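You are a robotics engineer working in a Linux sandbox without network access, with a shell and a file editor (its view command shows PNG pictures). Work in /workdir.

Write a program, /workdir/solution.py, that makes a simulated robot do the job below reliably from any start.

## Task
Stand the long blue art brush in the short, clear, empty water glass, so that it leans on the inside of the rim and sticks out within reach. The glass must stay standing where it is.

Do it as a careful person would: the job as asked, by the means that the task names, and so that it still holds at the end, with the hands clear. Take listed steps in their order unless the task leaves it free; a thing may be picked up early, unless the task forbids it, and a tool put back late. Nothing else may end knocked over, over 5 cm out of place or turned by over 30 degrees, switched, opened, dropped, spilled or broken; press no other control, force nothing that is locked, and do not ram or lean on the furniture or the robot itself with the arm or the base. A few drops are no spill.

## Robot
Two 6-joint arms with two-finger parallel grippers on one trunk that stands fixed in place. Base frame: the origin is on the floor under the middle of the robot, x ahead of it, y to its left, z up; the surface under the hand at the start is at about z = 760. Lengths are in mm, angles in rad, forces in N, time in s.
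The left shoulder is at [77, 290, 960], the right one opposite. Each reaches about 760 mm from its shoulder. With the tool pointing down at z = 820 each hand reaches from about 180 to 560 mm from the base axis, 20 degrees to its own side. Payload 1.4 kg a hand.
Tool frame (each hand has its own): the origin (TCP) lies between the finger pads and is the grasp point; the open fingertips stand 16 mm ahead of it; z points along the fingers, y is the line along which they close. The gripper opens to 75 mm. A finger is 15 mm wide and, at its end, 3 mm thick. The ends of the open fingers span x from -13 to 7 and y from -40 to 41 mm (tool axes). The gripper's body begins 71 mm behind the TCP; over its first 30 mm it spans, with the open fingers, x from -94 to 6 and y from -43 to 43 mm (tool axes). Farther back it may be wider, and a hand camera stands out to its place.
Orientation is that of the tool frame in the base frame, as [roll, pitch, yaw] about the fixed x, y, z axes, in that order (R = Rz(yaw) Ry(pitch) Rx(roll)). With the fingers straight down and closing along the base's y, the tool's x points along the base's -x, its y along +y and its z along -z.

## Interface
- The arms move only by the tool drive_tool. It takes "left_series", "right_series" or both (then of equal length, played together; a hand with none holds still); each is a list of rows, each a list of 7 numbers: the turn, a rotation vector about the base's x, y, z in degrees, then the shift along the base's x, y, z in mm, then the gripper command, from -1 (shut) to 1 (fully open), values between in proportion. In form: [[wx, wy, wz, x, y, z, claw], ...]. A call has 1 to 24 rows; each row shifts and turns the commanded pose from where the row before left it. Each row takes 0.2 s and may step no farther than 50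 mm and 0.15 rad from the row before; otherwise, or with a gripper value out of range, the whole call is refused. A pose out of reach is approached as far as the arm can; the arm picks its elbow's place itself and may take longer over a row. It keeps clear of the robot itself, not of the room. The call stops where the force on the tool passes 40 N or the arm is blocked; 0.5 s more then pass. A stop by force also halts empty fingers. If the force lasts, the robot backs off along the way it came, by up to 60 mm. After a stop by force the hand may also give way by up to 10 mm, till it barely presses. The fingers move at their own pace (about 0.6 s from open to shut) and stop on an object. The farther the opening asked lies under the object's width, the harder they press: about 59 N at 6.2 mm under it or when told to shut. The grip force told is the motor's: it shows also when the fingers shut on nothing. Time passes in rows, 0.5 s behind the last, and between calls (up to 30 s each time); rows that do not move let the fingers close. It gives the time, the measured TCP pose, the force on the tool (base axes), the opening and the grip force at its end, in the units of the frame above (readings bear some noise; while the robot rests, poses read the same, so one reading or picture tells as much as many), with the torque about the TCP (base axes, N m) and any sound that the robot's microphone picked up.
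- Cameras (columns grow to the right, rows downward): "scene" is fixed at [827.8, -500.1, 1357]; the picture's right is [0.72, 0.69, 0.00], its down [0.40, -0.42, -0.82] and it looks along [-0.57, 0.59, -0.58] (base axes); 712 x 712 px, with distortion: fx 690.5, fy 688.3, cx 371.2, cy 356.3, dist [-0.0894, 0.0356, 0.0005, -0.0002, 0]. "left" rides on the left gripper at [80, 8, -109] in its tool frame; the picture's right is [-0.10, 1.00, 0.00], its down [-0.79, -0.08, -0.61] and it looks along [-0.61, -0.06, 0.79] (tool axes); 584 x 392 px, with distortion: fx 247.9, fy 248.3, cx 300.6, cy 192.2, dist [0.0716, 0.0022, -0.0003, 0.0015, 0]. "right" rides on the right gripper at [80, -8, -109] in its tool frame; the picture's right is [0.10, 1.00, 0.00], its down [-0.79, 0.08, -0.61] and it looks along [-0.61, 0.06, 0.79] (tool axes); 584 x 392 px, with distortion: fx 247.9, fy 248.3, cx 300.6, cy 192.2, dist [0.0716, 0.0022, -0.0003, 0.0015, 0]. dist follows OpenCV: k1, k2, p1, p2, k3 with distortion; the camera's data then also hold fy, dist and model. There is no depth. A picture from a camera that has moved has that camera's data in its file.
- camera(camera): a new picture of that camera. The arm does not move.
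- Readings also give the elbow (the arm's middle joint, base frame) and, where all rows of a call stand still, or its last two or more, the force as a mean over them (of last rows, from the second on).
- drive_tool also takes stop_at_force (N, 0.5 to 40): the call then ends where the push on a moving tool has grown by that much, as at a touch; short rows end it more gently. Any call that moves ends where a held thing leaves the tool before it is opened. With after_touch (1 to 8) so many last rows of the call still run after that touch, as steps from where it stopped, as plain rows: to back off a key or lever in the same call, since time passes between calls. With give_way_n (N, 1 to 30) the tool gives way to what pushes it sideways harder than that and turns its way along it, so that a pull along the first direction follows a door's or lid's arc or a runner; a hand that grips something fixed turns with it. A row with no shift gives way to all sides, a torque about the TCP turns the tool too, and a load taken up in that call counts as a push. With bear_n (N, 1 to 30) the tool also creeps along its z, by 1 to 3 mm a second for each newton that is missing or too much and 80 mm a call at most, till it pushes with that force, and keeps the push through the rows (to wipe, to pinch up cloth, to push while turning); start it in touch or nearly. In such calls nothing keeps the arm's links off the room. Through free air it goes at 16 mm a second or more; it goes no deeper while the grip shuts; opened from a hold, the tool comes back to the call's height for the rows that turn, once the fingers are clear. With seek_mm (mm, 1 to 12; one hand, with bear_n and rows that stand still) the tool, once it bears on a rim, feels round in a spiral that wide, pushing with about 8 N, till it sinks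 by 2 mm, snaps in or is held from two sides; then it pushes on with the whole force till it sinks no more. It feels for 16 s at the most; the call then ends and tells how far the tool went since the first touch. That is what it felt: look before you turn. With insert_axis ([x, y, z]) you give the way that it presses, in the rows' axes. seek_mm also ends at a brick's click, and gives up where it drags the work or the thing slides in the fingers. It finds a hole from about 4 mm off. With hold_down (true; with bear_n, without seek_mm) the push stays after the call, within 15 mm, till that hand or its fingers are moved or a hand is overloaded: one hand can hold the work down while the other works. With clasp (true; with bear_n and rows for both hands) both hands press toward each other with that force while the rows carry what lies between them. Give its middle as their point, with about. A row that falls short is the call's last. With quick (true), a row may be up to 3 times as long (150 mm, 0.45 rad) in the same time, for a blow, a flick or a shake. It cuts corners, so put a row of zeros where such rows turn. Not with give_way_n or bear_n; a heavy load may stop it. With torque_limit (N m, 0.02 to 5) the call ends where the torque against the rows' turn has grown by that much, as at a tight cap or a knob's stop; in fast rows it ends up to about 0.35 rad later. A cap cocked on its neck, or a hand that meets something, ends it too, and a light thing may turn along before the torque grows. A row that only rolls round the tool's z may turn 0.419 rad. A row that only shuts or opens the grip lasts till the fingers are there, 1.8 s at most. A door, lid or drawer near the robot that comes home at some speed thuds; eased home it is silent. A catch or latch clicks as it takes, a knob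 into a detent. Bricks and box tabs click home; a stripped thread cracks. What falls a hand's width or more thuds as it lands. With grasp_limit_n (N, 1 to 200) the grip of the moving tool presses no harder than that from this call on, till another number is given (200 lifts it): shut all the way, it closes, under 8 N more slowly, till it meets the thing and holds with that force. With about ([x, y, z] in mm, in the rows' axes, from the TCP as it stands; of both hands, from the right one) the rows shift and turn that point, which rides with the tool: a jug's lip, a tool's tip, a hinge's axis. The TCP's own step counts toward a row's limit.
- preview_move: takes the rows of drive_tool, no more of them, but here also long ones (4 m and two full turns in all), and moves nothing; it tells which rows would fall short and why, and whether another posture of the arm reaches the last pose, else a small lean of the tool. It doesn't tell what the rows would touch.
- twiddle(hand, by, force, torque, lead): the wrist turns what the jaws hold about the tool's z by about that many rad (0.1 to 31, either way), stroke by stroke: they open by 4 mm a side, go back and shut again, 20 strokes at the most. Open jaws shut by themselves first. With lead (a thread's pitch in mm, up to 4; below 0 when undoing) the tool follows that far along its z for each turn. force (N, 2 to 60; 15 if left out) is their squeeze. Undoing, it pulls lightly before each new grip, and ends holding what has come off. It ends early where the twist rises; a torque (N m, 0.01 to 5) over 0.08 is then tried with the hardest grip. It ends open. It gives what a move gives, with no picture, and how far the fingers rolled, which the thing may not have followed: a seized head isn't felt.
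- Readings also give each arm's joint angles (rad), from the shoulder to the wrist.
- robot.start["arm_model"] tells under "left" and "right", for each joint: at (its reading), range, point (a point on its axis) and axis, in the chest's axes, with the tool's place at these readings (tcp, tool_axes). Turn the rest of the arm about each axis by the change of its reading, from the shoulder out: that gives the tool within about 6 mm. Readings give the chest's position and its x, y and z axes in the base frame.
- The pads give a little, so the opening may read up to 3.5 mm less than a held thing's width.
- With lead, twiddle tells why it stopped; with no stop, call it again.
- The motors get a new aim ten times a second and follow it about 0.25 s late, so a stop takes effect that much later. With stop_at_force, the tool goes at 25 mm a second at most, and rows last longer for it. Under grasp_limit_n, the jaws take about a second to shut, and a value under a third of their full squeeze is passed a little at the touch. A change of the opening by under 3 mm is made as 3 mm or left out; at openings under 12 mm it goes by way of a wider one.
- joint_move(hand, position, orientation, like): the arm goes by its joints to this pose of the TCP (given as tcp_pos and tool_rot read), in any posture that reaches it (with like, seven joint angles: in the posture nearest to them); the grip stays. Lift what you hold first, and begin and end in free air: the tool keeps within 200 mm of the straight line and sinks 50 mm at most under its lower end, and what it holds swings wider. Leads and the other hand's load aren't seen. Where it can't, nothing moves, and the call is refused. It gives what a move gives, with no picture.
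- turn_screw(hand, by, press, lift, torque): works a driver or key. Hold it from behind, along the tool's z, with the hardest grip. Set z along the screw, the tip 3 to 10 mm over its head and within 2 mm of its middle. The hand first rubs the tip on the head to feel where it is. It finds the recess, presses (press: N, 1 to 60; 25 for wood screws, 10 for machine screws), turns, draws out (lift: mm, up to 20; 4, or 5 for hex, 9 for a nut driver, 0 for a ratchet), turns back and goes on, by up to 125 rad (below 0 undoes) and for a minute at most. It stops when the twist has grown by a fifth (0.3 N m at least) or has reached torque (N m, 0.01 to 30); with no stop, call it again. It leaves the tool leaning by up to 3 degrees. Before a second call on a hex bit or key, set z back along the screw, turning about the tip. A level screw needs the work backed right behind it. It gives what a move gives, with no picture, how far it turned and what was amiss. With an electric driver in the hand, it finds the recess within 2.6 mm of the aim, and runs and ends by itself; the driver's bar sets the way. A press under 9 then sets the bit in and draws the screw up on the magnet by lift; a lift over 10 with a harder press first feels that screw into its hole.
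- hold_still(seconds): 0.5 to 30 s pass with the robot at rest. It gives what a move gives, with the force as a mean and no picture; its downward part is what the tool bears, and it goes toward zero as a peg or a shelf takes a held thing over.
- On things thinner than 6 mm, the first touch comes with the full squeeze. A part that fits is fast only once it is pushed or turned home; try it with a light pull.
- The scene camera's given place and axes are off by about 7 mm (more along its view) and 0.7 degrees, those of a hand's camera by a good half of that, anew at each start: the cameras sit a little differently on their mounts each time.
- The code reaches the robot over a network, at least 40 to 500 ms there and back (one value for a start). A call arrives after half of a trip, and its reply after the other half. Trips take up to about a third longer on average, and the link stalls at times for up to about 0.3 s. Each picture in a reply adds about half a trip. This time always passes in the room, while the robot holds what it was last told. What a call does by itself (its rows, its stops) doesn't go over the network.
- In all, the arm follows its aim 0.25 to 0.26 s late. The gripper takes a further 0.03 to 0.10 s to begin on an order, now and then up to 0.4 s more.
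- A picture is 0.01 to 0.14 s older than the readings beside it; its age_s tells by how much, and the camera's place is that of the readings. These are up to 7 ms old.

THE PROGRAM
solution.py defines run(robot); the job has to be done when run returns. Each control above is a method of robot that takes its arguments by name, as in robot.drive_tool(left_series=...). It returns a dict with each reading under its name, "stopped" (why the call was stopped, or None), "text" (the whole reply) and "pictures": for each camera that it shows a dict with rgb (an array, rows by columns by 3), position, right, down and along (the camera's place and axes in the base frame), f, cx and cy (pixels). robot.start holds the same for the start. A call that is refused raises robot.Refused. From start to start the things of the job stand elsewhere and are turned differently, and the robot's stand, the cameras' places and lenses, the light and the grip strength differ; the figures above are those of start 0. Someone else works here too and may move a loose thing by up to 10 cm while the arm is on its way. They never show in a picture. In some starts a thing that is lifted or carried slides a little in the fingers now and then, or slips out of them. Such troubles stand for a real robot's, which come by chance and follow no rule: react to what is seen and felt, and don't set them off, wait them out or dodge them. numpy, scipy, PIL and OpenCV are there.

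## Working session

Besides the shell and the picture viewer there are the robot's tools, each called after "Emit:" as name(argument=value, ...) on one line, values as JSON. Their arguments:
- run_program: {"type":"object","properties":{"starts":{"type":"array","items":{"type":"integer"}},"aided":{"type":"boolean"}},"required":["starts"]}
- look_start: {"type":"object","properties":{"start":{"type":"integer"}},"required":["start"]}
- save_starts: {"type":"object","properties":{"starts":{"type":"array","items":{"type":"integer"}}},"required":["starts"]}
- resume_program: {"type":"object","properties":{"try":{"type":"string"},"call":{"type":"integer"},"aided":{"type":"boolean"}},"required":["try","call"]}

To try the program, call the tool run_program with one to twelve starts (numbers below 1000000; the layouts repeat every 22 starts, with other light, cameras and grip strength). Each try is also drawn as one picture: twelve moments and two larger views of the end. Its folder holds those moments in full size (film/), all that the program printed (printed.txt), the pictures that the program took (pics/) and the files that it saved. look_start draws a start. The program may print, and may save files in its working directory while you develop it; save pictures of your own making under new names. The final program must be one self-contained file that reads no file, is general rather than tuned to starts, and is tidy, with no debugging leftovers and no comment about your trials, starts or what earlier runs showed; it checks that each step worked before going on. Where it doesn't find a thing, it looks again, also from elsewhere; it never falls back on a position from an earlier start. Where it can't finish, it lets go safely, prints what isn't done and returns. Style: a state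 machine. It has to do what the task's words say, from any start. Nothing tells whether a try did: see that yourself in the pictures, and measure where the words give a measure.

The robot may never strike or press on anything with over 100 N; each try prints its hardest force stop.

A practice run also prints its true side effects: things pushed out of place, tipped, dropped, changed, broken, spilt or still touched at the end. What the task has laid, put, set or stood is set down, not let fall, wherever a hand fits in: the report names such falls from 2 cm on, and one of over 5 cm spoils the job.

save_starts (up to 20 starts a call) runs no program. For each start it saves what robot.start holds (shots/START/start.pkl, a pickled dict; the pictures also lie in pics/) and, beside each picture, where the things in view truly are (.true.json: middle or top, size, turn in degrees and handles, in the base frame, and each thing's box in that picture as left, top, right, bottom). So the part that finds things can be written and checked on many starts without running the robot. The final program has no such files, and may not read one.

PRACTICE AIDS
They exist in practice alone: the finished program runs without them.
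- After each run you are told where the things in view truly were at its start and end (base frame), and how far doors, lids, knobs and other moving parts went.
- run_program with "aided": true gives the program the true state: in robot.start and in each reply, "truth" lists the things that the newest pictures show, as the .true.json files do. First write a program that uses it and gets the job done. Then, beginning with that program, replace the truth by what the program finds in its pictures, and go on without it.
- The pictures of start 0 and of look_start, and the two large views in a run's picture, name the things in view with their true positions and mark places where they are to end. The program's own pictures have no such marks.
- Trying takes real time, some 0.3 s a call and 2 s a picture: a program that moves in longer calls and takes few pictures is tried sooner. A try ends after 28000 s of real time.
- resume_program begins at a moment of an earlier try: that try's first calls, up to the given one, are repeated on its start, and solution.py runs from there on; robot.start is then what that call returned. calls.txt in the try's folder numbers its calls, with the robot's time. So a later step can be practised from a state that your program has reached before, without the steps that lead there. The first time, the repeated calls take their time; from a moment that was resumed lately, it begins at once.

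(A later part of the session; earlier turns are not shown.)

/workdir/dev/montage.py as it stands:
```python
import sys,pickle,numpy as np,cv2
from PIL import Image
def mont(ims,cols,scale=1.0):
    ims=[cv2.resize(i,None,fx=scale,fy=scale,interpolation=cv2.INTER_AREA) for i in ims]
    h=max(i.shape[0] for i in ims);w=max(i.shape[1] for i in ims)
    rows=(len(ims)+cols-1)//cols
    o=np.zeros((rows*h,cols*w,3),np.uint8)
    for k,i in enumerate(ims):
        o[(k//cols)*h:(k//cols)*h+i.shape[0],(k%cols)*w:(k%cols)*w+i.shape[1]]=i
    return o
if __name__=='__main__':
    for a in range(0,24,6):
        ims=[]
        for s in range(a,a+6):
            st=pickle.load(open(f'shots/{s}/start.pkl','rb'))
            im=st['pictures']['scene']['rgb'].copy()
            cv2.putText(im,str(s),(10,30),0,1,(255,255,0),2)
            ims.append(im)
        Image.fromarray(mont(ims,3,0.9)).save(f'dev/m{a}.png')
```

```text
truly, at the end (base frame, mm): art brush middle [371.0, -92.0, 868.0], turned -59.0 degrees; water jar top [386.0, -115.0, 769.0], turned -49.0 degrees; brush water glass middle [386.0, -115.0, 815.0], turned -49.0 degrees; coral dye pad lid middle [468.0, -318.0, 778.0], turned -111.0 degrees; yellow blending tool middle [357.0, -364.0, 796.0], turned -135.0 degrees; pink dye pad lid middle [483.0, -280.0, 778.0], turned -111.0 degrees; yellow pigment pad lid middle [567.0, -380.0, 815.0], turned -164.0 degrees; pink blending tool middle [407.0, -414.0, 796.0], turned -135.0 degrees; pink dye ink pad middle [483.0, -280.0, 773.0], turned -111.0 degrees; yellow pigment ink pad middle [567.0, -380.0, 809.0], turned -164.0 degrees; red pigment pad lid middle [569.0, -379.0, 797.0], turned -159.0 degrees; white blending tool middle [458.0, -461.0, 796.0], turned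 -135.0 degrees; red pigment ink pad middle [569.0, -379.0, 791.0], turned -159.0 degrees; green pigment pad lid middle [569.0, -375.0, 779.0], turned -157.0 degrees; green pigment ink pad middle [569.0, -375.0, 773.0], turned -157.0 degrees; wooden stamp middle [325.0, -453.0, 772.0], turned -141.0 degrees
truly, parts that move: orange card flap turns from 0 (shut) to 178 (open) degrees: -0 at the start, -0 to -0 on the way, -0 at the end; pale pink greeting card front turns from 0 (shut) to 178 (open) degrees: -0 at the start, -0 to -0 on the way, -0 at the end; dragonfly greeting card front turns from 0 (shut) to 178 (open) degrees: -0 at the start, -0 to -0 on the way, -0 at the end; leaf folder flap turns from 0 (shut) to 178 (open) degrees: -0 at the start, -0 to -0 on the way, -0 at the end
y([ 1.2,  0.8, -0.5])), (array([ 0.1, -0. , -0. ]), array([-0.8, -1.1, -1. ]))]
       depth/astray/tip/rim [81.6  2.  20.7 18.4] pinch in tool [ 0.9 -5.7 15.2] axis [-85.7   1.5  51.5] lean 11.6 az -68
       TRUE [381.0, -100.0, 900.0] -65.0 85 [225.0, 9.0, 10.0] [788.0, 1011.0] [386.0, -115.0] rel err [ 0.3  0.5 -1.4]
   #45 left rows 4 t 71.0 p [368.4 -96.4 937.4] lag [0.5 0.9 5.4] F [-0.4, 1.8, 1.4] w 4.6  
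     seen [('#46', 'hand', ([0, 166], [0.0, 166.0], 113), 0.88), ('#47', 'scene', ([3, 166], [0.0, 166.0], 88), 0.84)]
     FIT mis 1.0 mid [384.6 -97.7 880.5] d [ 0.3  0.4 -0.8] dang 0.2 glass [ 388.3 -110.5] corr [(array([ 1.7,  2.8, -1.3]), array([ 1.2,  0.4, -1.1])), (array([ 0.1,  0. , -0. ]), array([-0.7, -0.9, -0.8]))]
       depth/astray/tip/rim [99.5  1.3 16.6 17.6] pinch in tool [ 0.6 -6.2 16. ] axis [-85.9   1.6  51.2] lean 11.9 az -69
       TRUE [382.0, -102.0, 882.0] -65.0 85 [225.0, 9.0, 10.0] [771.0, 994.0] [386.0, -115.0] rel err [ 0.4 -0.2 -1.5]
release
   #48 left rows 10 t 76.0 p [368.6 -96.3 935.1] lag [0.7 1.  3.1] F [0.4, 1.0, 1.1] w 59.7  
   #49 left rows 10 t 78.8 p [ 298.6 -105.6  976.2] lag [-0.1  2.3 -2.5] F [0.8, -1.6, 0.0] w 59.7  
   #50 left rows 7 t 81.2 p [ 278.3 -101.7 1054.1] lag [  1.5  -1.8 -11.5] F [0.9, 3.3, -3.3] w 59.7  
verify
     seen [('#51', 'scene', ([20, 166], [], 83), 0.84), ('#52', 'hand', ([0, 161], [], 120), 0.8)]
     FIT mis 1.3 mid [375.9 -90.4 866.3] d [-12.4  20.1 -15.2] dang 28.2 glass [ 389.6 -112.2] corr [(array([ 0.1, -0. ,  0. ]), array([-0.5, -1.5, -1.1])), (array([ 1.5,  2.4, -1.1]), array([ 1.3,  0.1, -0.7]))]
       depth/astray/tip/rim [102.8   2.3  -1.    1. ] pinch in tool [-76.9 -32.  149.1] axis [-75.8  30.7  57.5] lean 28.2 az -60
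       TRUE [371.0, -92.0, 868.0] -59.0 83 [225.0, 9.0, 10.0] [766.0, 970.0] [386.0, -115.0] rel err [ 1.3 -1.2 -1.7]
     seen [('#51', 'scene', ([0, 166], [0.0, 166.0], 83), 0.84), ('#52', 'hand', ([1, 163], [0.0, 166.0], 120), 0.8)]
     FIT mis 1.4 mid [376.5 -90.1 866.8] d [-11.8  20.5 -14.7] dang 28.2 glass [ 390.2 -112.4] corr [(array([ 0.1, -0. ,  0.1]), array([-0.3, -1.5, -1. ])), (array([ 1.4,  2.5, -1.3]), array([1.1, 0.1, 0.6]))]
       depth/astray/tip/rim [102.3   1.8  -0.5   0.9] pinch in tool [-76.1 -32.1 149.4] axis [-75.8  30.7  57.5] lean 28.2 az -60
       TRUE [371.0, -92.0, 868.0] -59.0 83 [225.0, 9.0, 10.0] [766.0, 970.0] [386.0, -115.0] rel err [ 1.3 -0.7 -1.2]
finish
Done: the brush stands in the glass and leans on the rim.

start 11: the program ran to its end; ended at 59 s after 44 calls; force stops 0; side effects: none; picture: runs/006_start11/film.png
truly, at the start (base frame, mm): art brush middle [523.0, 112.0, 765.0], turned 10.0 degrees; water jar top [443.0, -69.0, 769.0], turned -116.0 degrees; brush water glass middle [443.0, -69.0, 815.0], turned -116.0 degrees; yellow blending tool middle [393.0, -329.0, 796.0], turned -135.0 degrees; pink dye pad lid middle [518.0, -245.0, 778.0], turned -111.0 degrees; coral dye pad lid middle [504.0, -283.0, 778.0], turned -111.0 degrees; pink dye ink pad middle [518.0, -245.0, 773.0], turned -111.0 degrees; wooden stamp middle [304.0, -382.0, 772.0], turned -127.0 degrees; coral dye ink pad middle [504.0, -283.0, 773.0], turned -111.0 degrees; pink blending tool middle [442.0, -378.0, 796.0], turned -135.0 degrees; wooden stamp middle [361.0, -417.0, 772.0], turned -141.0 degrees; white blending tool middle [494.0, -426.0, 796.0], turned -135.0 degrees; yellow pigment pad lid middle [602.0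, -345.0, 815.0], turned -164.0 degrees; yellow pigment ink pad middle [602.0, -345.0, 809.0], turned -164.0 degrees; orange card flap middle [643.0, -184.0, 768.0], turned to -0.0 degrees (shut 0.0, open 178.0); red pigment pad lid middle [604.0, -343.0, 797.0], turned -159.0 degrees
truly, at the end (base frame, mm): art brush middle [463.0, -87.0, 869.0], turned -34.0 degrees; water jar top [443.0, -69.0, 769.0], turned -116.0 degrees; brush water glass middle [443.0, -69.0, 815.0], turned -116.0 degrees; yellow pigment pad lid middle [602.0, -345.0, 815.0], turned -164.0 degrees; pink dye pad lid middle [518.0, -245.0, 778.0], turned -111.0 degrees; yellow pigment ink pad middle [602.0, -345.0, 809.0], turned -164.0 degrees; pink dye ink pad middle [518.0, -245.0, 773.0], turned -111.0 degrees; coral dye pad lid middle [504.0, -283.0, 778.0], turned -111.0 degrees; red pigment pad lid middle [604.0, -343.0, 797.0], turned -159.0 degrees; orange card flap middle [643.0, -184.0, 768.0], turned to -0.0 degrees (shut 0.0, open 178.0); coral dye ink pad middle [504.0, -283.0, 773.0], turned -111.0 degrees; red pigment ink pad middle [604.0, -343.0, 791.0], turned -159.0 degrees; orange greeting card middle [664.0, -222.0, 767.0], turned -156.0 degrees; green pigment pad lid middle [605.0, -340.0, 779.0], turned -157.0 degrees; green pigment ink pad middle [605.0, -340.0, 773.0], turned -157.0 degrees; pale pink greeting card front middle [736.0, -249.0, 771.0], turned to -0.0 degrees (shut 0.0, open 178.0)
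truly, parts that move: orange card flap turns from 0 (shut) to 178 (open) degrees: -0 at the start, -0 to -0 on the way, -0 at the end; pale pink greeting card front turns from 0 (shut) to 178 (open) degrees: -0 at the start, -0 to -0 on the way, -0 at the end; dragonfly greeting card front turns from 0 (shut) to 178 (open) degrees: -0 at the start, -0 to -0 on the way, -0 at the end; leaf folder flap turns from 0 (shut) to 178 (open) degrees: -0 at the start, -0 to -0 on the way, -0 at the end
    depth/astray/tip/rim [78.1  2.3 21.1 17.4] pinch in tool [16.2 -2.3 21.2] axis [-99.   -2.5  14.1] lean 12.8 az -53
       TRUE [451.0, -82.0, 899.0] -47.0 85 [225.0, 9.0, 10.0] [788.0, 1010.0] [443.0, -69.0] rel err [ 2.1 -2.5  2.6]
   #37 left rows 4 t 50.5 p [437.9 -90.3 926.5] lag [ 2.6 -2.3  8.9] F [1.1, 0.2, 2.4] w 6.8  
     rim #39 scene ('0.50', array([ 2.3, -4.8,  7.8]))
     seen [('#38', 'hand', ([5, 142], [0.0], 122), 0.78), ('#39', 'scene', ([0, 143], [0.0], 122), 0.5)]
     FIT mis 1.9 mid [454.9 -80.2 881.9] d [-0.6  1.  -0.3] dang 0.8 glass [446.6 -69. ] corr [(array([ 0.3, -0.8, -0.5]), array([-1.1,  2.6, -1.4])), (array([0.6, 0.3, 0.1]), array([ 0.4, -4.7, -3.2]))]
       depth/astray/tip/rim [98.   1.  16.8 17.3] pinch in tool [16.6 -0.9 21. ] axis [-98.9  -1.2  14.7] lean 12.2 az -50
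       TRUE [450.0, -79.0, 879.0] -47.0 85 [225.0, 9.0, 10.0] [768.0, 990.0] [443.0, -69.0] rel err [ 1.2 -1.3  2.9]
release
   #40 left rows 10 t 54.4 p [437.6 -89.8 925.6] lag [ 2.3 -1.8  8. ] F [0.3, 0.9, 2.0] w 59.8  
   #41 left rows 10 t 56.9 p [ 359.  -101.8  919.7] lag [ 2.7 -1.1 -3.1] F [1.1, -1.1, -0.7] w 59.8  
   #42 left rows 7 t 59.0 p [ 355.2 -123.8 1000.6] lag [ 2.9 -0.2 -9.2] F [0.9, -3.8, -3.6] w 59.8  
verify
     rim #43 scene ('0.52', array([ 0. , -4.7,  8. ]))
     seen [('#43', 'scene', ([0, 166], [], 144), 0.52), ('#44', 'hand', ([18, 161], [], 111), 0.67)]
     FIT mis 2.0 mid [466.8 -82.9 866.7] d [ 20.1 -13.9 -14.8] dang 26.2 glass [446.5 -67.8] corr [(array([0.6, 0.2, 0. ]), array([ 0.1, -2.6, -1.8])), (array([ 0.5, -1.1, -0.1]), array([-1.4,  3.1, -1.6]))]
       depth/astray/tip/rim [104.2   4.    1.5   1.8] pinch in tool [112.5  -6.3 123.3] axis [-92.   -9.   38.3] lean 26.2 az -28
       TRUE [463.0, -87.0, 869.0] -34.0 73 [225.0, 9.0, 10.0] [767.0, 970.0] [443.0, -69.0] rel err [ 0.3  2.9 -2.3]
     seen [('#43', 'scene', ([0, 166], [0.0, 166.0], 143), 0.52), ('#44', 'hand', ([33, 159], [0.0, 166.0], 111), 0.67)]
     FIT mis 2.3 mid [461.7 -89.8 868.6] d [ 15.1 -20.8 -12.9] dang 31.4 glass [440.1 -74.4] corr [(array([ 0.6,  0.1, -0.2]), array([-1.4, -0.6,  3.2])), (array([ 0. , -0.9,  1.9]), array([0.6, 1.9, 0. ]))]
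       depth/astray/tip/rim [97.3  5.2 -5.7  1.3] pinch in tool [109.7 -16.  116.6] axis [-90.4 -23.3  35.9] lean 31.4 az -42
       TRUE [463.0, -87.0, 869.0] -34.0 73 [225.0, 9.0, 10.0] [767.0, 970.0] [443.0, -69.0] rel err [ 1.6  2.6 -0.4]
finish
Done: the brush stands in the glass and leans on the rim.
```

```bash
cd /workdir && cat > dev/states.sh <<'EOF'
#!/bin/bash
for d in runs/$1_*; do echo "== $d: $(grep -v '^   ' $d/printed.txt | tr '\n' ' ' | cut -c1-900)"; grep PLAN $d/printed.txt; done
EOF
chmod +x dev/states.sh; dev/states.sh 006; grep -v -e 'corr \[' runs/006_start1/printed.txt | cut -c1-200 | awk '/^verify/{exit} {print}'
```

```text
== runs/006_start0: survey plan post_lookout approach descend pinch carry aim insert release verify finish Done: the brush stands in the glass and leans on the rim. 
     PLAN left Grasp(bristles_down=True, reach=152.0, camera_down=False, pitch=30, roll=0)
== runs/006_start1: survey plan post_lookout approach descend pinch carry aim insert release verify finish Done: the brush stands in the glass and leans on the rim. 
     PLAN left Grasp(bristles_down=False, reach=152.0, camera_down=False, pitch=30, roll=12)
== runs/006_start10: survey plan post_lookout approach descend   the brush is not under the hand step_back survey plan post_lookout approach descend pinch carry aim insert release verify finish Done: the brush stands in the glass and leans on the rim. 
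     PLAN left Grasp(bristles_down=False, reach=152.0, camera_down=True, pitch=0, roll=-6)
     PLAN left Grasp(bristles_down=True, reach=162.0, camera_down=False, pitch=30, roll=0)
== runs/006_start11: survey plan post_lookout approach plan post_lookout approach descend pinch carry aim insert release verify finish Done: the brush stands in the glass and leans on the rim. 
     PLAN left Grasp(bristles_down=False, reach=152.0, camera_down=True, pitch=10, roll=6)
     PLAN left Grasp(bristles_down=False, reach=142.0, camera_down=True, pitch=10, roll=10)
== runs/006_start2: survey plan post_lookout approach descend   the brush is not under the hand step_back survey plan post_lookout approach descend pinch carry aim insert   the brush or the glass is not seen as expected back_out replan post_lookout carry aim insert release verify finish Done: the brush stands in the glass and leans on the rim. 
     PLAN left Grasp(bristles_down=False, reach=152.0, camera_down=True, pitch=-15, roll=-4)
     PLAN right Grasp(bristles_down=False, reach=162.0, camera_down=False, pitch=20, roll=0)
== runs/006_start3: survey plan post_lookout approach descend   the brush is not under the hand step_back survey plan post_lookout approach descend pinch carry aim insert release verify finish Done: the brush stands in the glass and leans on the rim. 
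     PLAN left Grasp(bristles_down=False, reach=142.0, camera_down=False, pitch=10, roll=16)
     PLAN left Grasp(bristles_down=False, reach=162.0, camera_down=False, pitch=20, roll=2)
== runs/006_start6: survey plan post_lookout approach descend pinch carry aim insert release verify finish Done: the brush stands in the glass and leans on the rim. 
     PLAN right Grasp(bristles_down=True, reach=162.0, camera_down=False, pitch=20, roll=0)
== runs/006_start7: survey plan post_lookout approach descend   the brush is not under the hand step_back survey plan post_lookout approach descend pinch carry aim insert release verify finish Done: the brush stands in the glass and leans on the rim. 
     PLAN left Grasp(bristles_down=False, reach=152.0, camera_down=True, pitch=-15, roll=0)
     PLAN left Grasp(bristles_down=False, reach=152.0, camera_down=True, pitch=0, roll=4)
survey
     seen [('#1', 'scene', ([4, 165], [0.0, 166.0], 164), 1.0)]
       TRUE [493.0, 49.0, 765.0] 127.0 0 [225.0, 9.0, 10.0] [760.0, 770.0] [409.0, -7.0] rel err [-0.9  0.3 -0.8]
plan
     PLAN left Grasp(bristles_down=False, reach=152.0, camera_down=False, pitch=30, roll=12)
post_lookout
   #2 right rows 13 t 5.9 p [ 504.5 -160.  1024.6] lag [-2.5  2.   0.5] F [-7.0, -1.2, -3.9] w 0.0  
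approach
   #5 left rows 13 t 10.5 p [478.9  79.9 842.5] lag [3.7 2.8 7.2] F [0.7, 1.4, 2.0] w 34.0  
     seen [('#6', 'hand', ([27, 166], [0.0, 166.0], 112), None), ('#7', 'scene', ([0, 156], [0.0, 166.0], 165), None)]
       TRUE [493.0, 49.0, 765.0] 127.0 0 [225.0, 9.0, 10.0] [760.0, 770.0] [409.0, -7.0] rel err [ 5.5 -7.5 -1.1]
descend
   #8 left rows 5 t 13.1 p [471.   69.8 797.8] lag [3.6 0.6 7.3] F [1.8, 0.3, 1.4] w 34.0  
     seen [('#9', 'hand', ([0, 162], [0.0, 166.0], 86), None)]
       TRUE [493.0, 49.0, 765.0] 127.0 0 [225.0, 9.0, 10.0] [760.0, 770.0] [409.0, -7.0] rel err [-2.3 -9.9 -0.9]
   #10 left rows 2 t 14.2 p [469.2  71.8 786.8] lag [1.6 0.8 4.3] F [-3.8, 1.0, 1.8] w 34.0  
   #11 left rows 5 t 15.8 p [471.6  70.6 779.2] lag [ 2.  -0.3 12.7] F [-2.9, 2.3, 3.9] w 33.8  
   #12 left rows 3 t 17.0 p [471.5  70.5 778.9] lag [ 1.9 -0.4 17.4] F [-4.5, 2.0, 7.0] w 33.8  
     seen [('#13', 'hand', ([0, 166], [0.0, 166.0], 73), None)]
       TRUE [493.0, 49.0, 765.0] 127.0 0 [225.0, 9.0, 10.0] [760.0, 770.0] [409.0, -7.0] rel err [-3.7 -7.7 -0.8]
pinch
   #14 left rows 6 t 19.2 p [477.3  68.8 776.2] lag [ 7.7 -2.1 14.7] F [-4.4, 1.9, 4.4] w 8.1  
   #15 left rows 8 t 21.4 p [468.3  72.6 829.4] lag [-3.2  2.1 -9.5] F [-0.1, -0.2, -3.0] w 8.1  
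carry
   #17 left rows 24 t 28.8 p [ 435.6   54.  1090.1] lag [44.4 31.9 13.5] F [-2.1, -0.8, -2.7] w 8.1  
   #18 left rows 14 t 32.2 p [ 390.3   21.7 1078.5] lag [-0.9 -0.4  1.9] F [-6.0, -1.4, -1.4] w 8.1  
aim
     seen [('#19', 'scene', ([22, 166], [], 175), 0.97), ('#20', 'hand', ([11, 166], [], 211), 0.86)]
       depth/astray/tip/rim [-73.1   4.2  27.5  24.5] pinch in tool [15.1 -4.5  3. ] axis [ 83.9  -0.7 -54.3] lean 13.8 az 149
       TRUE [389.0, 8.0, 1056.0] 151.0 87 [225.0, 9.0, 10.0] [945.0, 1166.0] [409.0, -7.0] rel err [ 1.  -2.5 -3.6]
     seen [('#19', 'scene', ([1, 166], [0.0], 171), 0.97), ('#20', 'hand', ([4, 164], [0.0], 211), 0.86)]
       depth/astray/tip/rim [-76.2   4.6  27.1  24.1] pinch in tool [17.1 -5.   0.6] axis [ 83.2  -0.4 -55.4] lean 14.1 az 146
       TRUE [389.0, 8.0, 1056.0] 151.0 87 [225.0, 9.0, 10.0] [945.0, 1166.0] [409.0, -7.0] rel err [ 1.2 -2.  -0.6]
   #21 left rows 5 t 35.1 p [ 386.7   16.9 1031.8] lag [ 0.9  0.6 -1.7] F [6.6, 0.2, 0.6] w 8.1  
insert
   #22 left rows 2 t 36.0 p [ 387.3   17.1 1030.8] lag [-0.5  1.   2.9] F [1.5, 0.8, 0.9] w 8.1  
   #23 left rows 2 t 37.0 p [ 388.7   17.3 1028.3] lag [0.1 1.4 5.2] F [-3.6, -0.1, -0.1] w 8.1  
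   #24 left rows 2 t 38.0 p [ 386.8   16.9 1024.6] lag [-0.   0.9  4.1] F [1.4, 1.1, 0.4] w 8.1  
     seen [('#25', 'hand', ([1, 159], [0.0], 179), 0.84), ('#26', 'scene', ([0, 161], [0.0], 150), 0.95)]
       depth/astray/tip/rim [-22.    2.4  29.3  26.3] pinch in tool [-0.1 -5.3 10. ] axis [ 83.3   0.8 -55.3] lean 13.0 az 157
       TRUE [388.0, 5.0, 1001.0] 161.0 85 [225.0, 9.0, 10.0] [890.0, 1112.0] [409.0, -7.0] rel err [-0.1 -0.9  0.6]
   #27 left rows 8 t 41.3 p [388.   14.7 975.2] lag [0.3 1.1 6.7] F [3.4, 0.9, 1.7] w 8.1  
   #28 left rows 2 t 42.2 p [387.   15.  972.9] lag [0.4 1.1 7.4] F [-0.4, 1.1, 1.5] w 8.1  
     seen [('#29', 'hand', ([3, 160], [0.0], 153), 0.84), ('#30', 'scene', ([1, 161], [0.0], 137), 0.97)]
       depth/astray/tip/rim [28.3  1.1 26.7 25.2] pinch in tool [ 0.4 -5.8  8.8] axis [ 83.4   0.7 -55.2] lean 13.3 az 157
       TRUE [389.0, 4.0, 949.0] 161.0 85 [225.0, 9.0, 10.0] [839.0, 1060.0] [409.0, -7.0] rel err [-0.3 -1.2  2.2]
   #31 left rows 8 t 45.5 p [391.9  11.6 921.5] lag [0.6 0.8 7.7] F [0.6, 0.3, 1.8] w 8.1  
     seen [('#32', 'hand', ([4, 157], [0.0], 137), 0.86), ('#33', 'scene', ([14, 160], [0.0], 115), 0.97)]
       depth/astray/tip/rim [75.3  1.4 21.6 18.7] pinch in tool [ 4.  -6.7  5.3] axis [ 83.   -1.7 -55.7] lean 12.1 az 155
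       TRUE [394.0, 1.0, 898.0] 161.0 85 [225.0, 9.0, 10.0] [788.0, 1009.0] [409.0, -7.0] rel err [-0.8 -0.6  6.7]
   #34 left rows 4 t 48.0 p [394.9  10.2 901.5] lag [ 0.2  1.  11.3] F [-4.9, 2.5, 4.4] w 8.1  
   #35 left rows 2 t 49.0 p [395.6   9.8 901.2] lag [ 0.3  0.6 14.7] F [-5.2, 1.0, 4.1] w 8.1  
   #36 left rows 2 t 50.0 p [396.1  10.2 900.7] lag [ 1.  -0.2 17.8] F [-4.3, 0.5, 4.3] w 8.1  
     seen [('#37', 'hand', ([1, 154], [0.0], 131), 0.86), ('#38', 'scene', ([15, 157], [0.0], 109), 0.83)]
       depth/astray/tip/rim [91.5  1.5 17.3 18.8] pinch in tool [ 7.8 -7.2  2.9] axis [ 83.4  -2.9 -55.1] lean 11.9 az 149
       TRUE [398.0, -1.0, 878.0] 156.0 86 [225.0, 9.0, 10.0] [768.0, 989.0] [409.0, -7.0] rel err [-1.5 -0.2 10.5]
   #39 left rows 2 t 52.1 p [396.4  10.8 900.2] lag [ 0.2 -0.7 22.9] F [-3.5, -0.4, 5.4] w 8.1  
   #40 left rows 2 t 53.0 p [396.2  11.2 899.9] lag [-1.1 -1.9 22.9] F [-5.0, 0.6, 4.4] w 8.1  
   #41 left rows 2 t 54.0 p [396.7  12.  899.6] lag [-1.4 -2.4 22.7] F [-4.8, 1.2, 6.1] w 8.1  
     seen [('#42', 'hand', ([0, 154], [0.0], 130), 0.84), ('#43', 'scene', ([11, 154], [0.0], 108), 0.83)]
       depth/astray/tip/rim [89.5  1.2 17.3 18.6] pinch in tool [10.5 -7.1  2. ] axis [ 84.3  -2.6 -53.7] lean 12.5 az 147
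       TRUE [398.0, -1.0, 878.0] 154.0 87 [225.0, 9.0, 10.0] [768.0, 988.0] [409.0, -7.0] rel err [-1.9  0.9 12.4]
   #44 left rows 2 t 56.1 p [397.1  12.1 899.2] lag [-1.7 -2.2 25. ] F [-4.4, 0.5, 5.7] w 8.1  
   #45 left rows 2 t 57.0 p [398.   11.9 899.3] lag [-1.1 -2.6 25.2] F [-4.9, 0.2, 5.5] w 8.1  
   #46 left rows 2 t 58.0 p [398.   11.9 899.3] lag [-1.  -3.  25.1] F [-5.1, -0.4, 4.8] w 8.1  
     seen [('#47', 'hand', ([0, 155], [0.0], 132), 0.84), ('#48', 'scene', ([8, 151], [0.0], 109), 0.83)]
       depth/astray/tip/rim [89.9  1.6 16.4 19.4] pinch in tool [10.4 -6.8  2. ] axis [ 84.6  -2.4 -53.3] lean 12.5 az 147
       TRUE [399.0, -1.0, 878.0] 153.0 87 [225.0, 9.0, 10.0] [768.0, 988.0] [409.0, -7.0] rel err [-1.9  0.8 12. ]
   #49 left rows 2 t 60.0 p [398.1  12.  899.2] lag [-0.7 -2.7 24.9] F [-4.3, 0.2, 5.2] w 8.1  
   #50 left rows 2 t 61.0 p [398.1  12.  899.2] lag [-0.5 -2.5 24.9] F [-3.6, 0.7, 5.2] w 8.1  
   #51 left rows 2 t 62.0 p [398.2  11.9 899.1] lag [-0.3 -2.5 24.9] F [-2.3, 0.9, 6.3] w 8.1  
     seen [('#52', 'hand', ([0, 153], [0.0], 130), 0.84), ('#53', 'scene', ([12, 152], [0.0], 107), 0.81)]
       depth/astray/tip/rim [87.8  1.5 16.7 19.4] pinch in tool [12.3 -6.8  0.7] axis [ 84.5  -2.4 -53.4] lean 12.6 az 146
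       TRUE [399.0, -1.0, 878.0] 153.0 87 [225.0, 9.0, 10.0] [768.0, 988.0] [409.0, -7.0] rel err [-2.3  1.1 14. ]
   #54 left rows 2 t 64.0 p [398.   11.4 898.9] lag [-0.9 -2.9 26.9] F [-2.4, 1.5, 6.4] w 8.1  
   #55 left rows 2 t 64.9 p [398.2  11.6 898.8] lag [-1.  -2.8 26.8] F [-4.0, 0.8, 4.7] w 8.1  
   #56 left rows 2 t 65.9 p [398.2  11.6 898.8] lag [-1.1 -3.  26.9] F [-4.2, 0.5, 6.3] w 8.1  
     seen [('#57', 'hand', ([0, 151], [0.0], 131), 0.84), ('#58', 'scene', ([14, 149], [0.0], 102), 0.81)]
       depth/astray/tip/rim [85.8  1.4 17.2 19.6] pinch in tool [14. -7. -1.] axis [ 84.6  -2.8 -53.3] lean 12.5 az 146
       TRUE [400.0, -1.0, 878.0] 153.0 87 [225.0, 9.0, 10.0] [768.0, 988.0] [409.0, -7.0] rel err [-3.4  1.3 16. ]
     seen [('#57', 'hand', ([0, 151], [0.0], 131), 0.84), ('#58', 'scene', ([14, 149], [], 102), 0.81)]
       depth/astray/tip/rim [94.3  4.5 10.7 20.1] pinch in tool [ 5.9 -5.6  4.4] axis [ 84.8   1.3 -53. ] lean 14.7 az 149
       TRUE [400.0, -1.0, 878.0] 153.0 87 [225.0, 9.0, 10.0] [768.0, 988.0] [409.0, -7.0] rel err [-1.8  0.1  6.5]
     seen [('#57', 'hand', ([0, 151], [], 131), 0.84), ('#58', 'scene', ([14, 149], [0.0], 102), 0.81)]
       depth/astray/tip/rim [85.8  1.4 17.2 19.6] pinch in tool [14. -7. -1.] axis [ 84.6  -2.8 -53.3] lean 12.5 az 146
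       TRUE [400.0, -1.0, 878.0] 153.0 87 [225.0, 9.0, 10.0] [768.0, 988.0] [409.0, -7.0] rel err [-3.4  1.3 16. ]
release
   #59 left rows 10 t 69.8 p [399.7  12.9 888.9] lag [ 0.4 -1.7 17. ] F [-2.6, 0.5, 4.0] w 60.5  
   #60 left rows 10 t 72.3 p [411.3  80.4 918.3] lag [-1.9 -0.5 -4.2] F [-0.9, -1.1, -2.6] w 60.5  
   #61 left rows 7 t 74.4 p [427.4 168.8 928. ] lag [-1.4 -0.7  5.5] F [-6.2, -2.3, 0.0] w 60.5  
```

View /workdir/runs/006_start1/film.png

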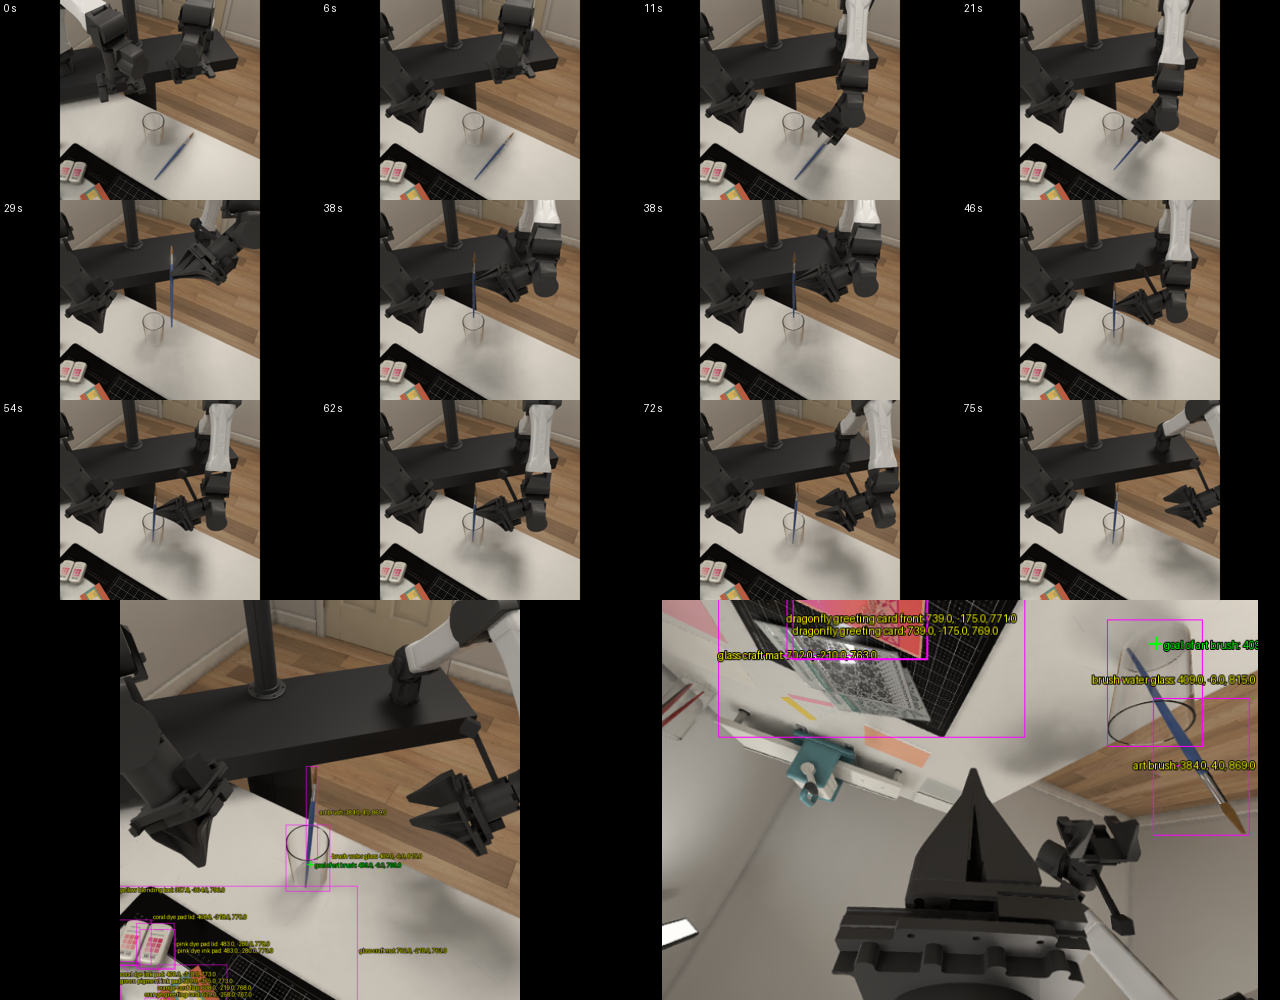

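```bash
cd /workdir && for s in 2 3 7 10 11; do echo "=== $s"; grep -v -e 'corr \[' runs/006_start$s/printed.txt | cut -c1-190 | awk '/^approach/{n++} n>=1{print} /^step_back|^plan/{if(n>=1)exit}'; done; echo; echo "=== 2 insert"; cut -c1-210 runs/006_start2/printed.txt | awk '/^carry/{n++} n==1{print}'
```

```text
=== 2
approach
   #7 left rows 22 t 15.1 p [513.5  35.3 841.2] lag [0.5 0.7 5.4] F [-10.1, 9.1, 0.0] w 33.7  
     seen [('#8', 'hand', ([52, 166], [166.0], 171), None), ('#9', 'scene', ([0, 163], [0.0, 166.0], 120), None)]
       TRUE [540.0, 71.0, 765.0] -132.0 0 [225.0, 9.0, 10.0] [760.0, 770.0] [440.0, -148.0] rel err [12.4  0.6 -0.6]
     rim #9 scene None
descend
   #10 left rows 5 t 17.9 p [515.8  30.3 803.4] lag [ 1.9 -1.1  7. ] F [3.3, -2.8, 1.4] w 33.7  
  the brush is not under the hand
step_back
=== 3
approach
   #5 left rows 14 t 10.9 p [594.2 121.6 838.6] lag [0.2 2.9 3.3] F [2.2, -0.8, 1.0] w 34.2  
     seen [('#6', 'hand', ([27, 166], [0.0, 166.0], 131), None), ('#7', 'scene', ([3, 166], [0.0, 166.0], 159), None)]
       TRUE [627.0, 128.0, 765.0] -142.0 0 [225.0, 9.0, 10.0] [760.0, 770.0] [455.0, 6.0] rel err [ 6.9  8.5 -1.2]
descend
   #8 left rows 5 t 13.5 p [601.7 106.3 798.4] lag [-1.8  0.4  4.2] F [-5.5, 1.5, 0.3] w 34.2  
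  the brush is not under the hand
step_back
=== 7
approach
   #5 left rows 10 t 10.7 p [450.7 138.  838.9] lag [-1.9  0.8  3.6] F [-8.6, 1.4, 0.1] w 33.9  
     seen [('#6', 'hand', ([53, 165], [166.0], 168), None), ('#7', 'scene', ([0, 163], [0.0, 166.0], 189), None)]
       TRUE [421.0, 107.0, 765.0] 51.0 0 [225.0, 9.0, 10.0] [760.0, 770.0] [371.0, -42.0] rel err [-7.9  3.8 -0.6]
descend
   #8 left rows 5 t 13.2 p [454.8 135.7 804.2] lag [ 2.1 -0.6  5.9] F [-4.8, 0.4, 1.8] w 33.9  
  the brush is not under the hand
step_back
=== 10
approach
   #5 left rows 18 t 13.4 p [506.6  74.7 843. ] lag [0.7 0.9 7. ] F [-12.5, 8.8, -1.1] w 33.8  
     seen [('#6', 'hand', ([68, 166], [166.0], 155), None), ('#7', 'scene', ([4, 166], [0.0, 166.0], 114), None)]
       TRUE [506.0, 103.0, 765.0] -79.0 0 [225.0, 9.0, 10.0] [760.0, 770.0] [386.0, -115.0] rel err [-4.1 -5.9 -0.4]
     rim #7 scene ('0.48', array([-1.4, -2.4,  3.7]))
descend
   #8 left rows 5 t 16.8 p [509.5  63.4 802.7] lag [2.6 0.6 7.9] F [-5.4, 2.8, 0.8] w 33.8  
  the brush is not under the hand
step_back
=== 11
approach
   #5 left rows 18 t 11.6 p [548.9 129.4 841.1] lag [-1.   1.4  5.8] F [-5.5, 1.7, 1.0] w 34.3  
     seen [('#6', 'hand', ([79, 166], [166.0], 150), None), ('#7', 'scene', ([6, 166], [0.0, 166.0], 165), None)]
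       TRUE [523.0, 112.0, 765.0] 10.0 0 [225.0, 9.0, 10.0] [760.0, 770.0] [443.0, -69.0] rel err [  1.4 -19.1  -0.6]
     rim #7 scene ('0.52', array([ 2.6, -7.2, 11.8]))
plan

=== 2 insert
carry
     rim #31 scene None
   #32 right rows 24 t 52.4 p [ 403.8 -115.1 1126.5] lag [10.9 52.  37.1] F [4.9, -0.8, 2.1] w 7.3  
   #33 right rows 9 t 54.9 p [ 393.3 -165.9 1091.6] lag [0.4 1.2 2.2] F [-0.6, -0.3, 1.1] w 7.3  
aim
     rim #35 hand ('0.55', array([ 35.5, -19.5,  -5.6]))
     seen [('#34', 'scene', ([9, 159], [], 87), 0.72), ('#35', 'hand', ([0, 166], [], 117), 0.55)]
     FIT mis 0.6 mid [ 410.5 -151.7 1033.6] d [  3.1   1.  -10.2] dang 3.9 glass [ 438.2 -148.6] corr [(array([ 0.1,  0.1, -0.1]), array([-0.8, -1.8, -1.3])), (array([0.4, 1.7, 0.7]), array([-0.1,  0.7, -2.1]))
       depth/astray/tip/rim [-54.   17.7  14.   11. ] pinch in tool [-2.5  1.8 23.4] axis [ 96.3   3.  -26.9] lean 13.0 az 148
       TRUE [410.0, -153.0, 1035.0] 142.0 87 [225.0, 9.0, 10.0] [925.0, 1146.0] [440.0, -148.0] rel err [ 2.3  1.8 -1.4]
     seen [('#34', 'scene', ([0, 160], [0.0], 87), 0.72), ('#35', 'hand', ([9, 166], [0.0], 117), 0.55)]
     FIT mis 1.3 mid [ 409.2 -150.3 1038.9] d [ 1.8  2.5 -4.8] dang 4.1 glass [ 437.6 -149.2] corr [(array([ 0.1,  0.1, -0.1]), array([-1.1, -1.7, -0.5])), (array([0.1, 1.9, 0.9]), array([ 0.4,  0.3, -3.2]))]
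       depth/astray/tip/rim [-59.3  16.5  15.2  12.2] pinch in tool [ 3.2  1.6 22.8] axis [ 96.4   3.  -26.5] lean 13.0 az 147
       TRUE [410.0, -153.0, 1035.0] 142.0 87 [225.0, 9.0, 10.0] [925.0, 1146.0] [440.0, -148.0] rel err [1.7 3.9 3.9]
   #36 right rows 5 t 57.6 p [ 393.6 -168.1 1059.6] lag [-3.   1.7 -0.5] F [-6.5, 4.1, -0.9] w 7.3  
insert
   #37 right rows 3 t 58.8 p [ 398.7 -168.8 1053.2] lag [-3.4  1.3 -0.1] F [-3.6, 2.7, 0.3] w 7.3  
     seen [('#38', 'hand', ([16, 166], [0.0], 104), 0.58), ('#39', 'scene', ([1, 159], [0.0], 90), 0.7)]
     FIT mis 2.9 mid [ 411.5 -148.9 1006.7] d [-1.4 -1.7  4.5] dang 0.2 glass [ 438.7 -149.5] corr [(array([-0.6,  0.8,  0.5]), array([ -4.3,   6.5, -11.5])), (array([ 0. , -0. , -0.1]), array([-1.3, -1.1, -0.6
       depth/astray/tip/rim [-26.6   4.5  27.2  24.2] pinch in tool [ 7.1  1.3 19.8] axis [ 96.4   2.6 -26.5] lean 11.9 az 174
       TRUE [413.0, -149.0, 999.0] 169.0 92 [225.0, 9.0, 10.0] [887.0, 1110.0] [440.0, -148.0] rel err [-0.3  1.6  7.7]
   #40 right rows 9 t 62.0 p [ 409.6 -168.9  999.4] lag [ 0.4 -0.1  2.7] F [-0.1, -0.7, 1.2] w 7.3  
   #41 right rows 2 t 62.9 p [ 403.4 -167.8  990.7] lag [ 1.  -0.8 -2.4] F [5.3, -4.5, -0.9] w 7.3  
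     rim #42 hand ('0.53', array([ 26.7, -27.4,  -5.8]))
     seen [('#42', 'hand', ([0, 165], [0.0], 100), 0.53), ('#43', 'scene', ([0, 153], [0.0], 83), 0.64)]
     FIT mis 4.5 mid [ 419.1 -150.5  940.6] d [ 2.6 -2.5 -3.6] dang 0.5 glass [ 439.7 -150.5] corr [(array([-2.4, -1. ,  0.4]), array([-11.2,  14.1, -26.8])), (array([ 0. ,  0. , -0.1]), array([-0.6, -1.6, -1.2
       depth/astray/tip/rim [39.4  1.6 26.6 23.1] pinch in tool [ 2.3  3.3 18.4] axis [ 96.2   2.8 -27.2] lean 12.0 az 177
       TRUE [420.0, -150.0, 936.0] 169.0 92 [225.0, 9.0, 10.0] [825.0, 1047.0] [440.0, -148.0] rel err [-0.6  2.   4.6]
     seen [('#42', 'hand', ([0, 165], [0.0], 100), 0.53), ('#43', 'scene', ([0, 153], [], 83), 0.64)]
     FIT mis 4.5 mid [ 419.1 -150.5  940.6] d [ 2.6 -2.5 -3.6] dang 0.5 glass [ 439.7 -150.5] corr [(array([-2.4, -1. ,  0.4]), array([-11.2,  14.1, -26.8])), (array([ 0. ,  0. , -0.1]), array([-0.6, -1.6, -1.2
       depth/astray/tip/rim [39.4  1.6 26.6 23.1] pinch in tool [ 2.3  3.3 18.4] axis [ 96.2   2.8 -27.2] lean 12.0 az 177
       TRUE [420.0, -150.0, 936.0] 169.0 92 [225.0, 9.0, 10.0] [825.0, 1047.0] [440.0, -148.0] rel err [-0.6  2.   4.6]
     seen [('#42', 'hand', ([0, 165], [], 100), 0.53), ('#43', 'scene', ([0, 153], [0.0], 83), 0.64)]
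     FIT mis 4.5 mid [ 419.1 -150.5  940.6] d [ 2.6 -2.5 -3.6] dang 0.5 glass [ 439.7 -150.5] corr [(array([-2.4, -1. ,  0.4]), array([-11.2,  14.1, -26.8])), (array([ 0. ,  0. , -0.1]), array([-0.6, -1.6, -1.2
       depth/astray/tip/rim [39.4  1.6 26.6 23.1] pinch in tool [ 2.3  3.3 18.4] axis [ 96.2   2.8 -27.2] lean 12.0 az 177
       TRUE [420.0, -150.0, 936.0] 169.0 92 [225.0, 9.0, 10.0] [825.0, 1047.0] [440.0, -148.0] rel err [-0.6  2.   4.6]
     seen [('#42', 'hand', ([0, 165], [], 100), 0.53), ('#43', 'scene', ([0, 153], [], 83), 0.64)]
     FIT mis 4.5 mid [ 419.1 -150.5  940.6] d [ 2.6 -2.5 -3.6] dang 0.5 glass [ 439.7 -150.5] corr [(array([-2.4, -1. ,  0.4]), array([-11.2,  14.1, -26.8])), (array([ 0. ,  0. , -0.1]), array([-0.6, -1.6, -1.2
       depth/astray/tip/rim [39.4  1.6 26.6 23.1] pinch in tool [ 2.3  3.3 18.4] axis [ 96.2   2.8 -27.2] lean 12.0 az 177
       TRUE [420.0, -150.0, 936.0] 169.0 92 [225.0, 9.0, 10.0] [825.0, 1047.0] [440.0, -148.0] rel err [-0.6  2.   4.6]
  the brush or the glass is not seen as expected
back_out
   #44 right rows 11 t 66.8 p [ 402.2 -167.1 1084.8] lag [-0.2 -0.1 -6. ] F [3.0, -2.2, -1.4] w 7.3  
replan
post_lookout
   #45 left rows 13 t 70.3 p [ 240.4 -141.3  994.7] lag [ 0.   3.1 -0.5] F [-3.2, 7.3, -3.0] w 0.0  
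```

```bash
cd /workdir && for s in 2 3 7 10 11; do echo "=== $s"; grep TRUE runs/006_start$s/printed.txt | head -4 | cut -c1-50 | uniq; done; python3 dev/replay.py 6:2 1.5 35 38 42 63
```

```text
=== 2
       TRUE [540.0, 71.0, 765.0] -132.0 0 [225.0, 
       TRUE [454.0, 32.0, 765.0] -135.0 0 [225.0, 
=== 3
       TRUE [627.0, 128.0, 765.0] -142.0 0 [225.0,
       TRUE [627.0, 210.0, 765.0] -150.0 18 [225.0
=== 7
       TRUE [421.0, 107.0, 765.0] 51.0 0 [225.0, 9
       TRUE [476.0, 87.0, 764.0] 41.0 72 [225.0, 9
=== 10
       TRUE [506.0, 103.0, 765.0] -79.0 0 [225.0, 
       TRUE [580.0, 101.0, 765.0] -66.0 36 [225.0,
=== 11
       TRUE [523.0, 112.0, 765.0] 10.0 0 [225.0, 9Traceback (most recent call last):
  File "/workdir/dev/replay.py", line 33, in <module>
    R=Run(sys.argv[1]);Image.fromarray(mont([picture(R,int(n),float(sys.argv[2])) for n in sys.argv[3:]],2)).save('/workdir/dev/a.png')
                                             ~~~~~~~^^^^^^^^^^^^^^^^^^^^^^^^^^^^^
  File "/workdir/dev/replay.py", line 26, in picture
    for m in b.marks.values(): draw(v,v.origin+100*m,(0,255,0),im,k,3)
             ^^^^^^^^^^^^^^
AttributeError: 'set' object has no attribute 'values'
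```

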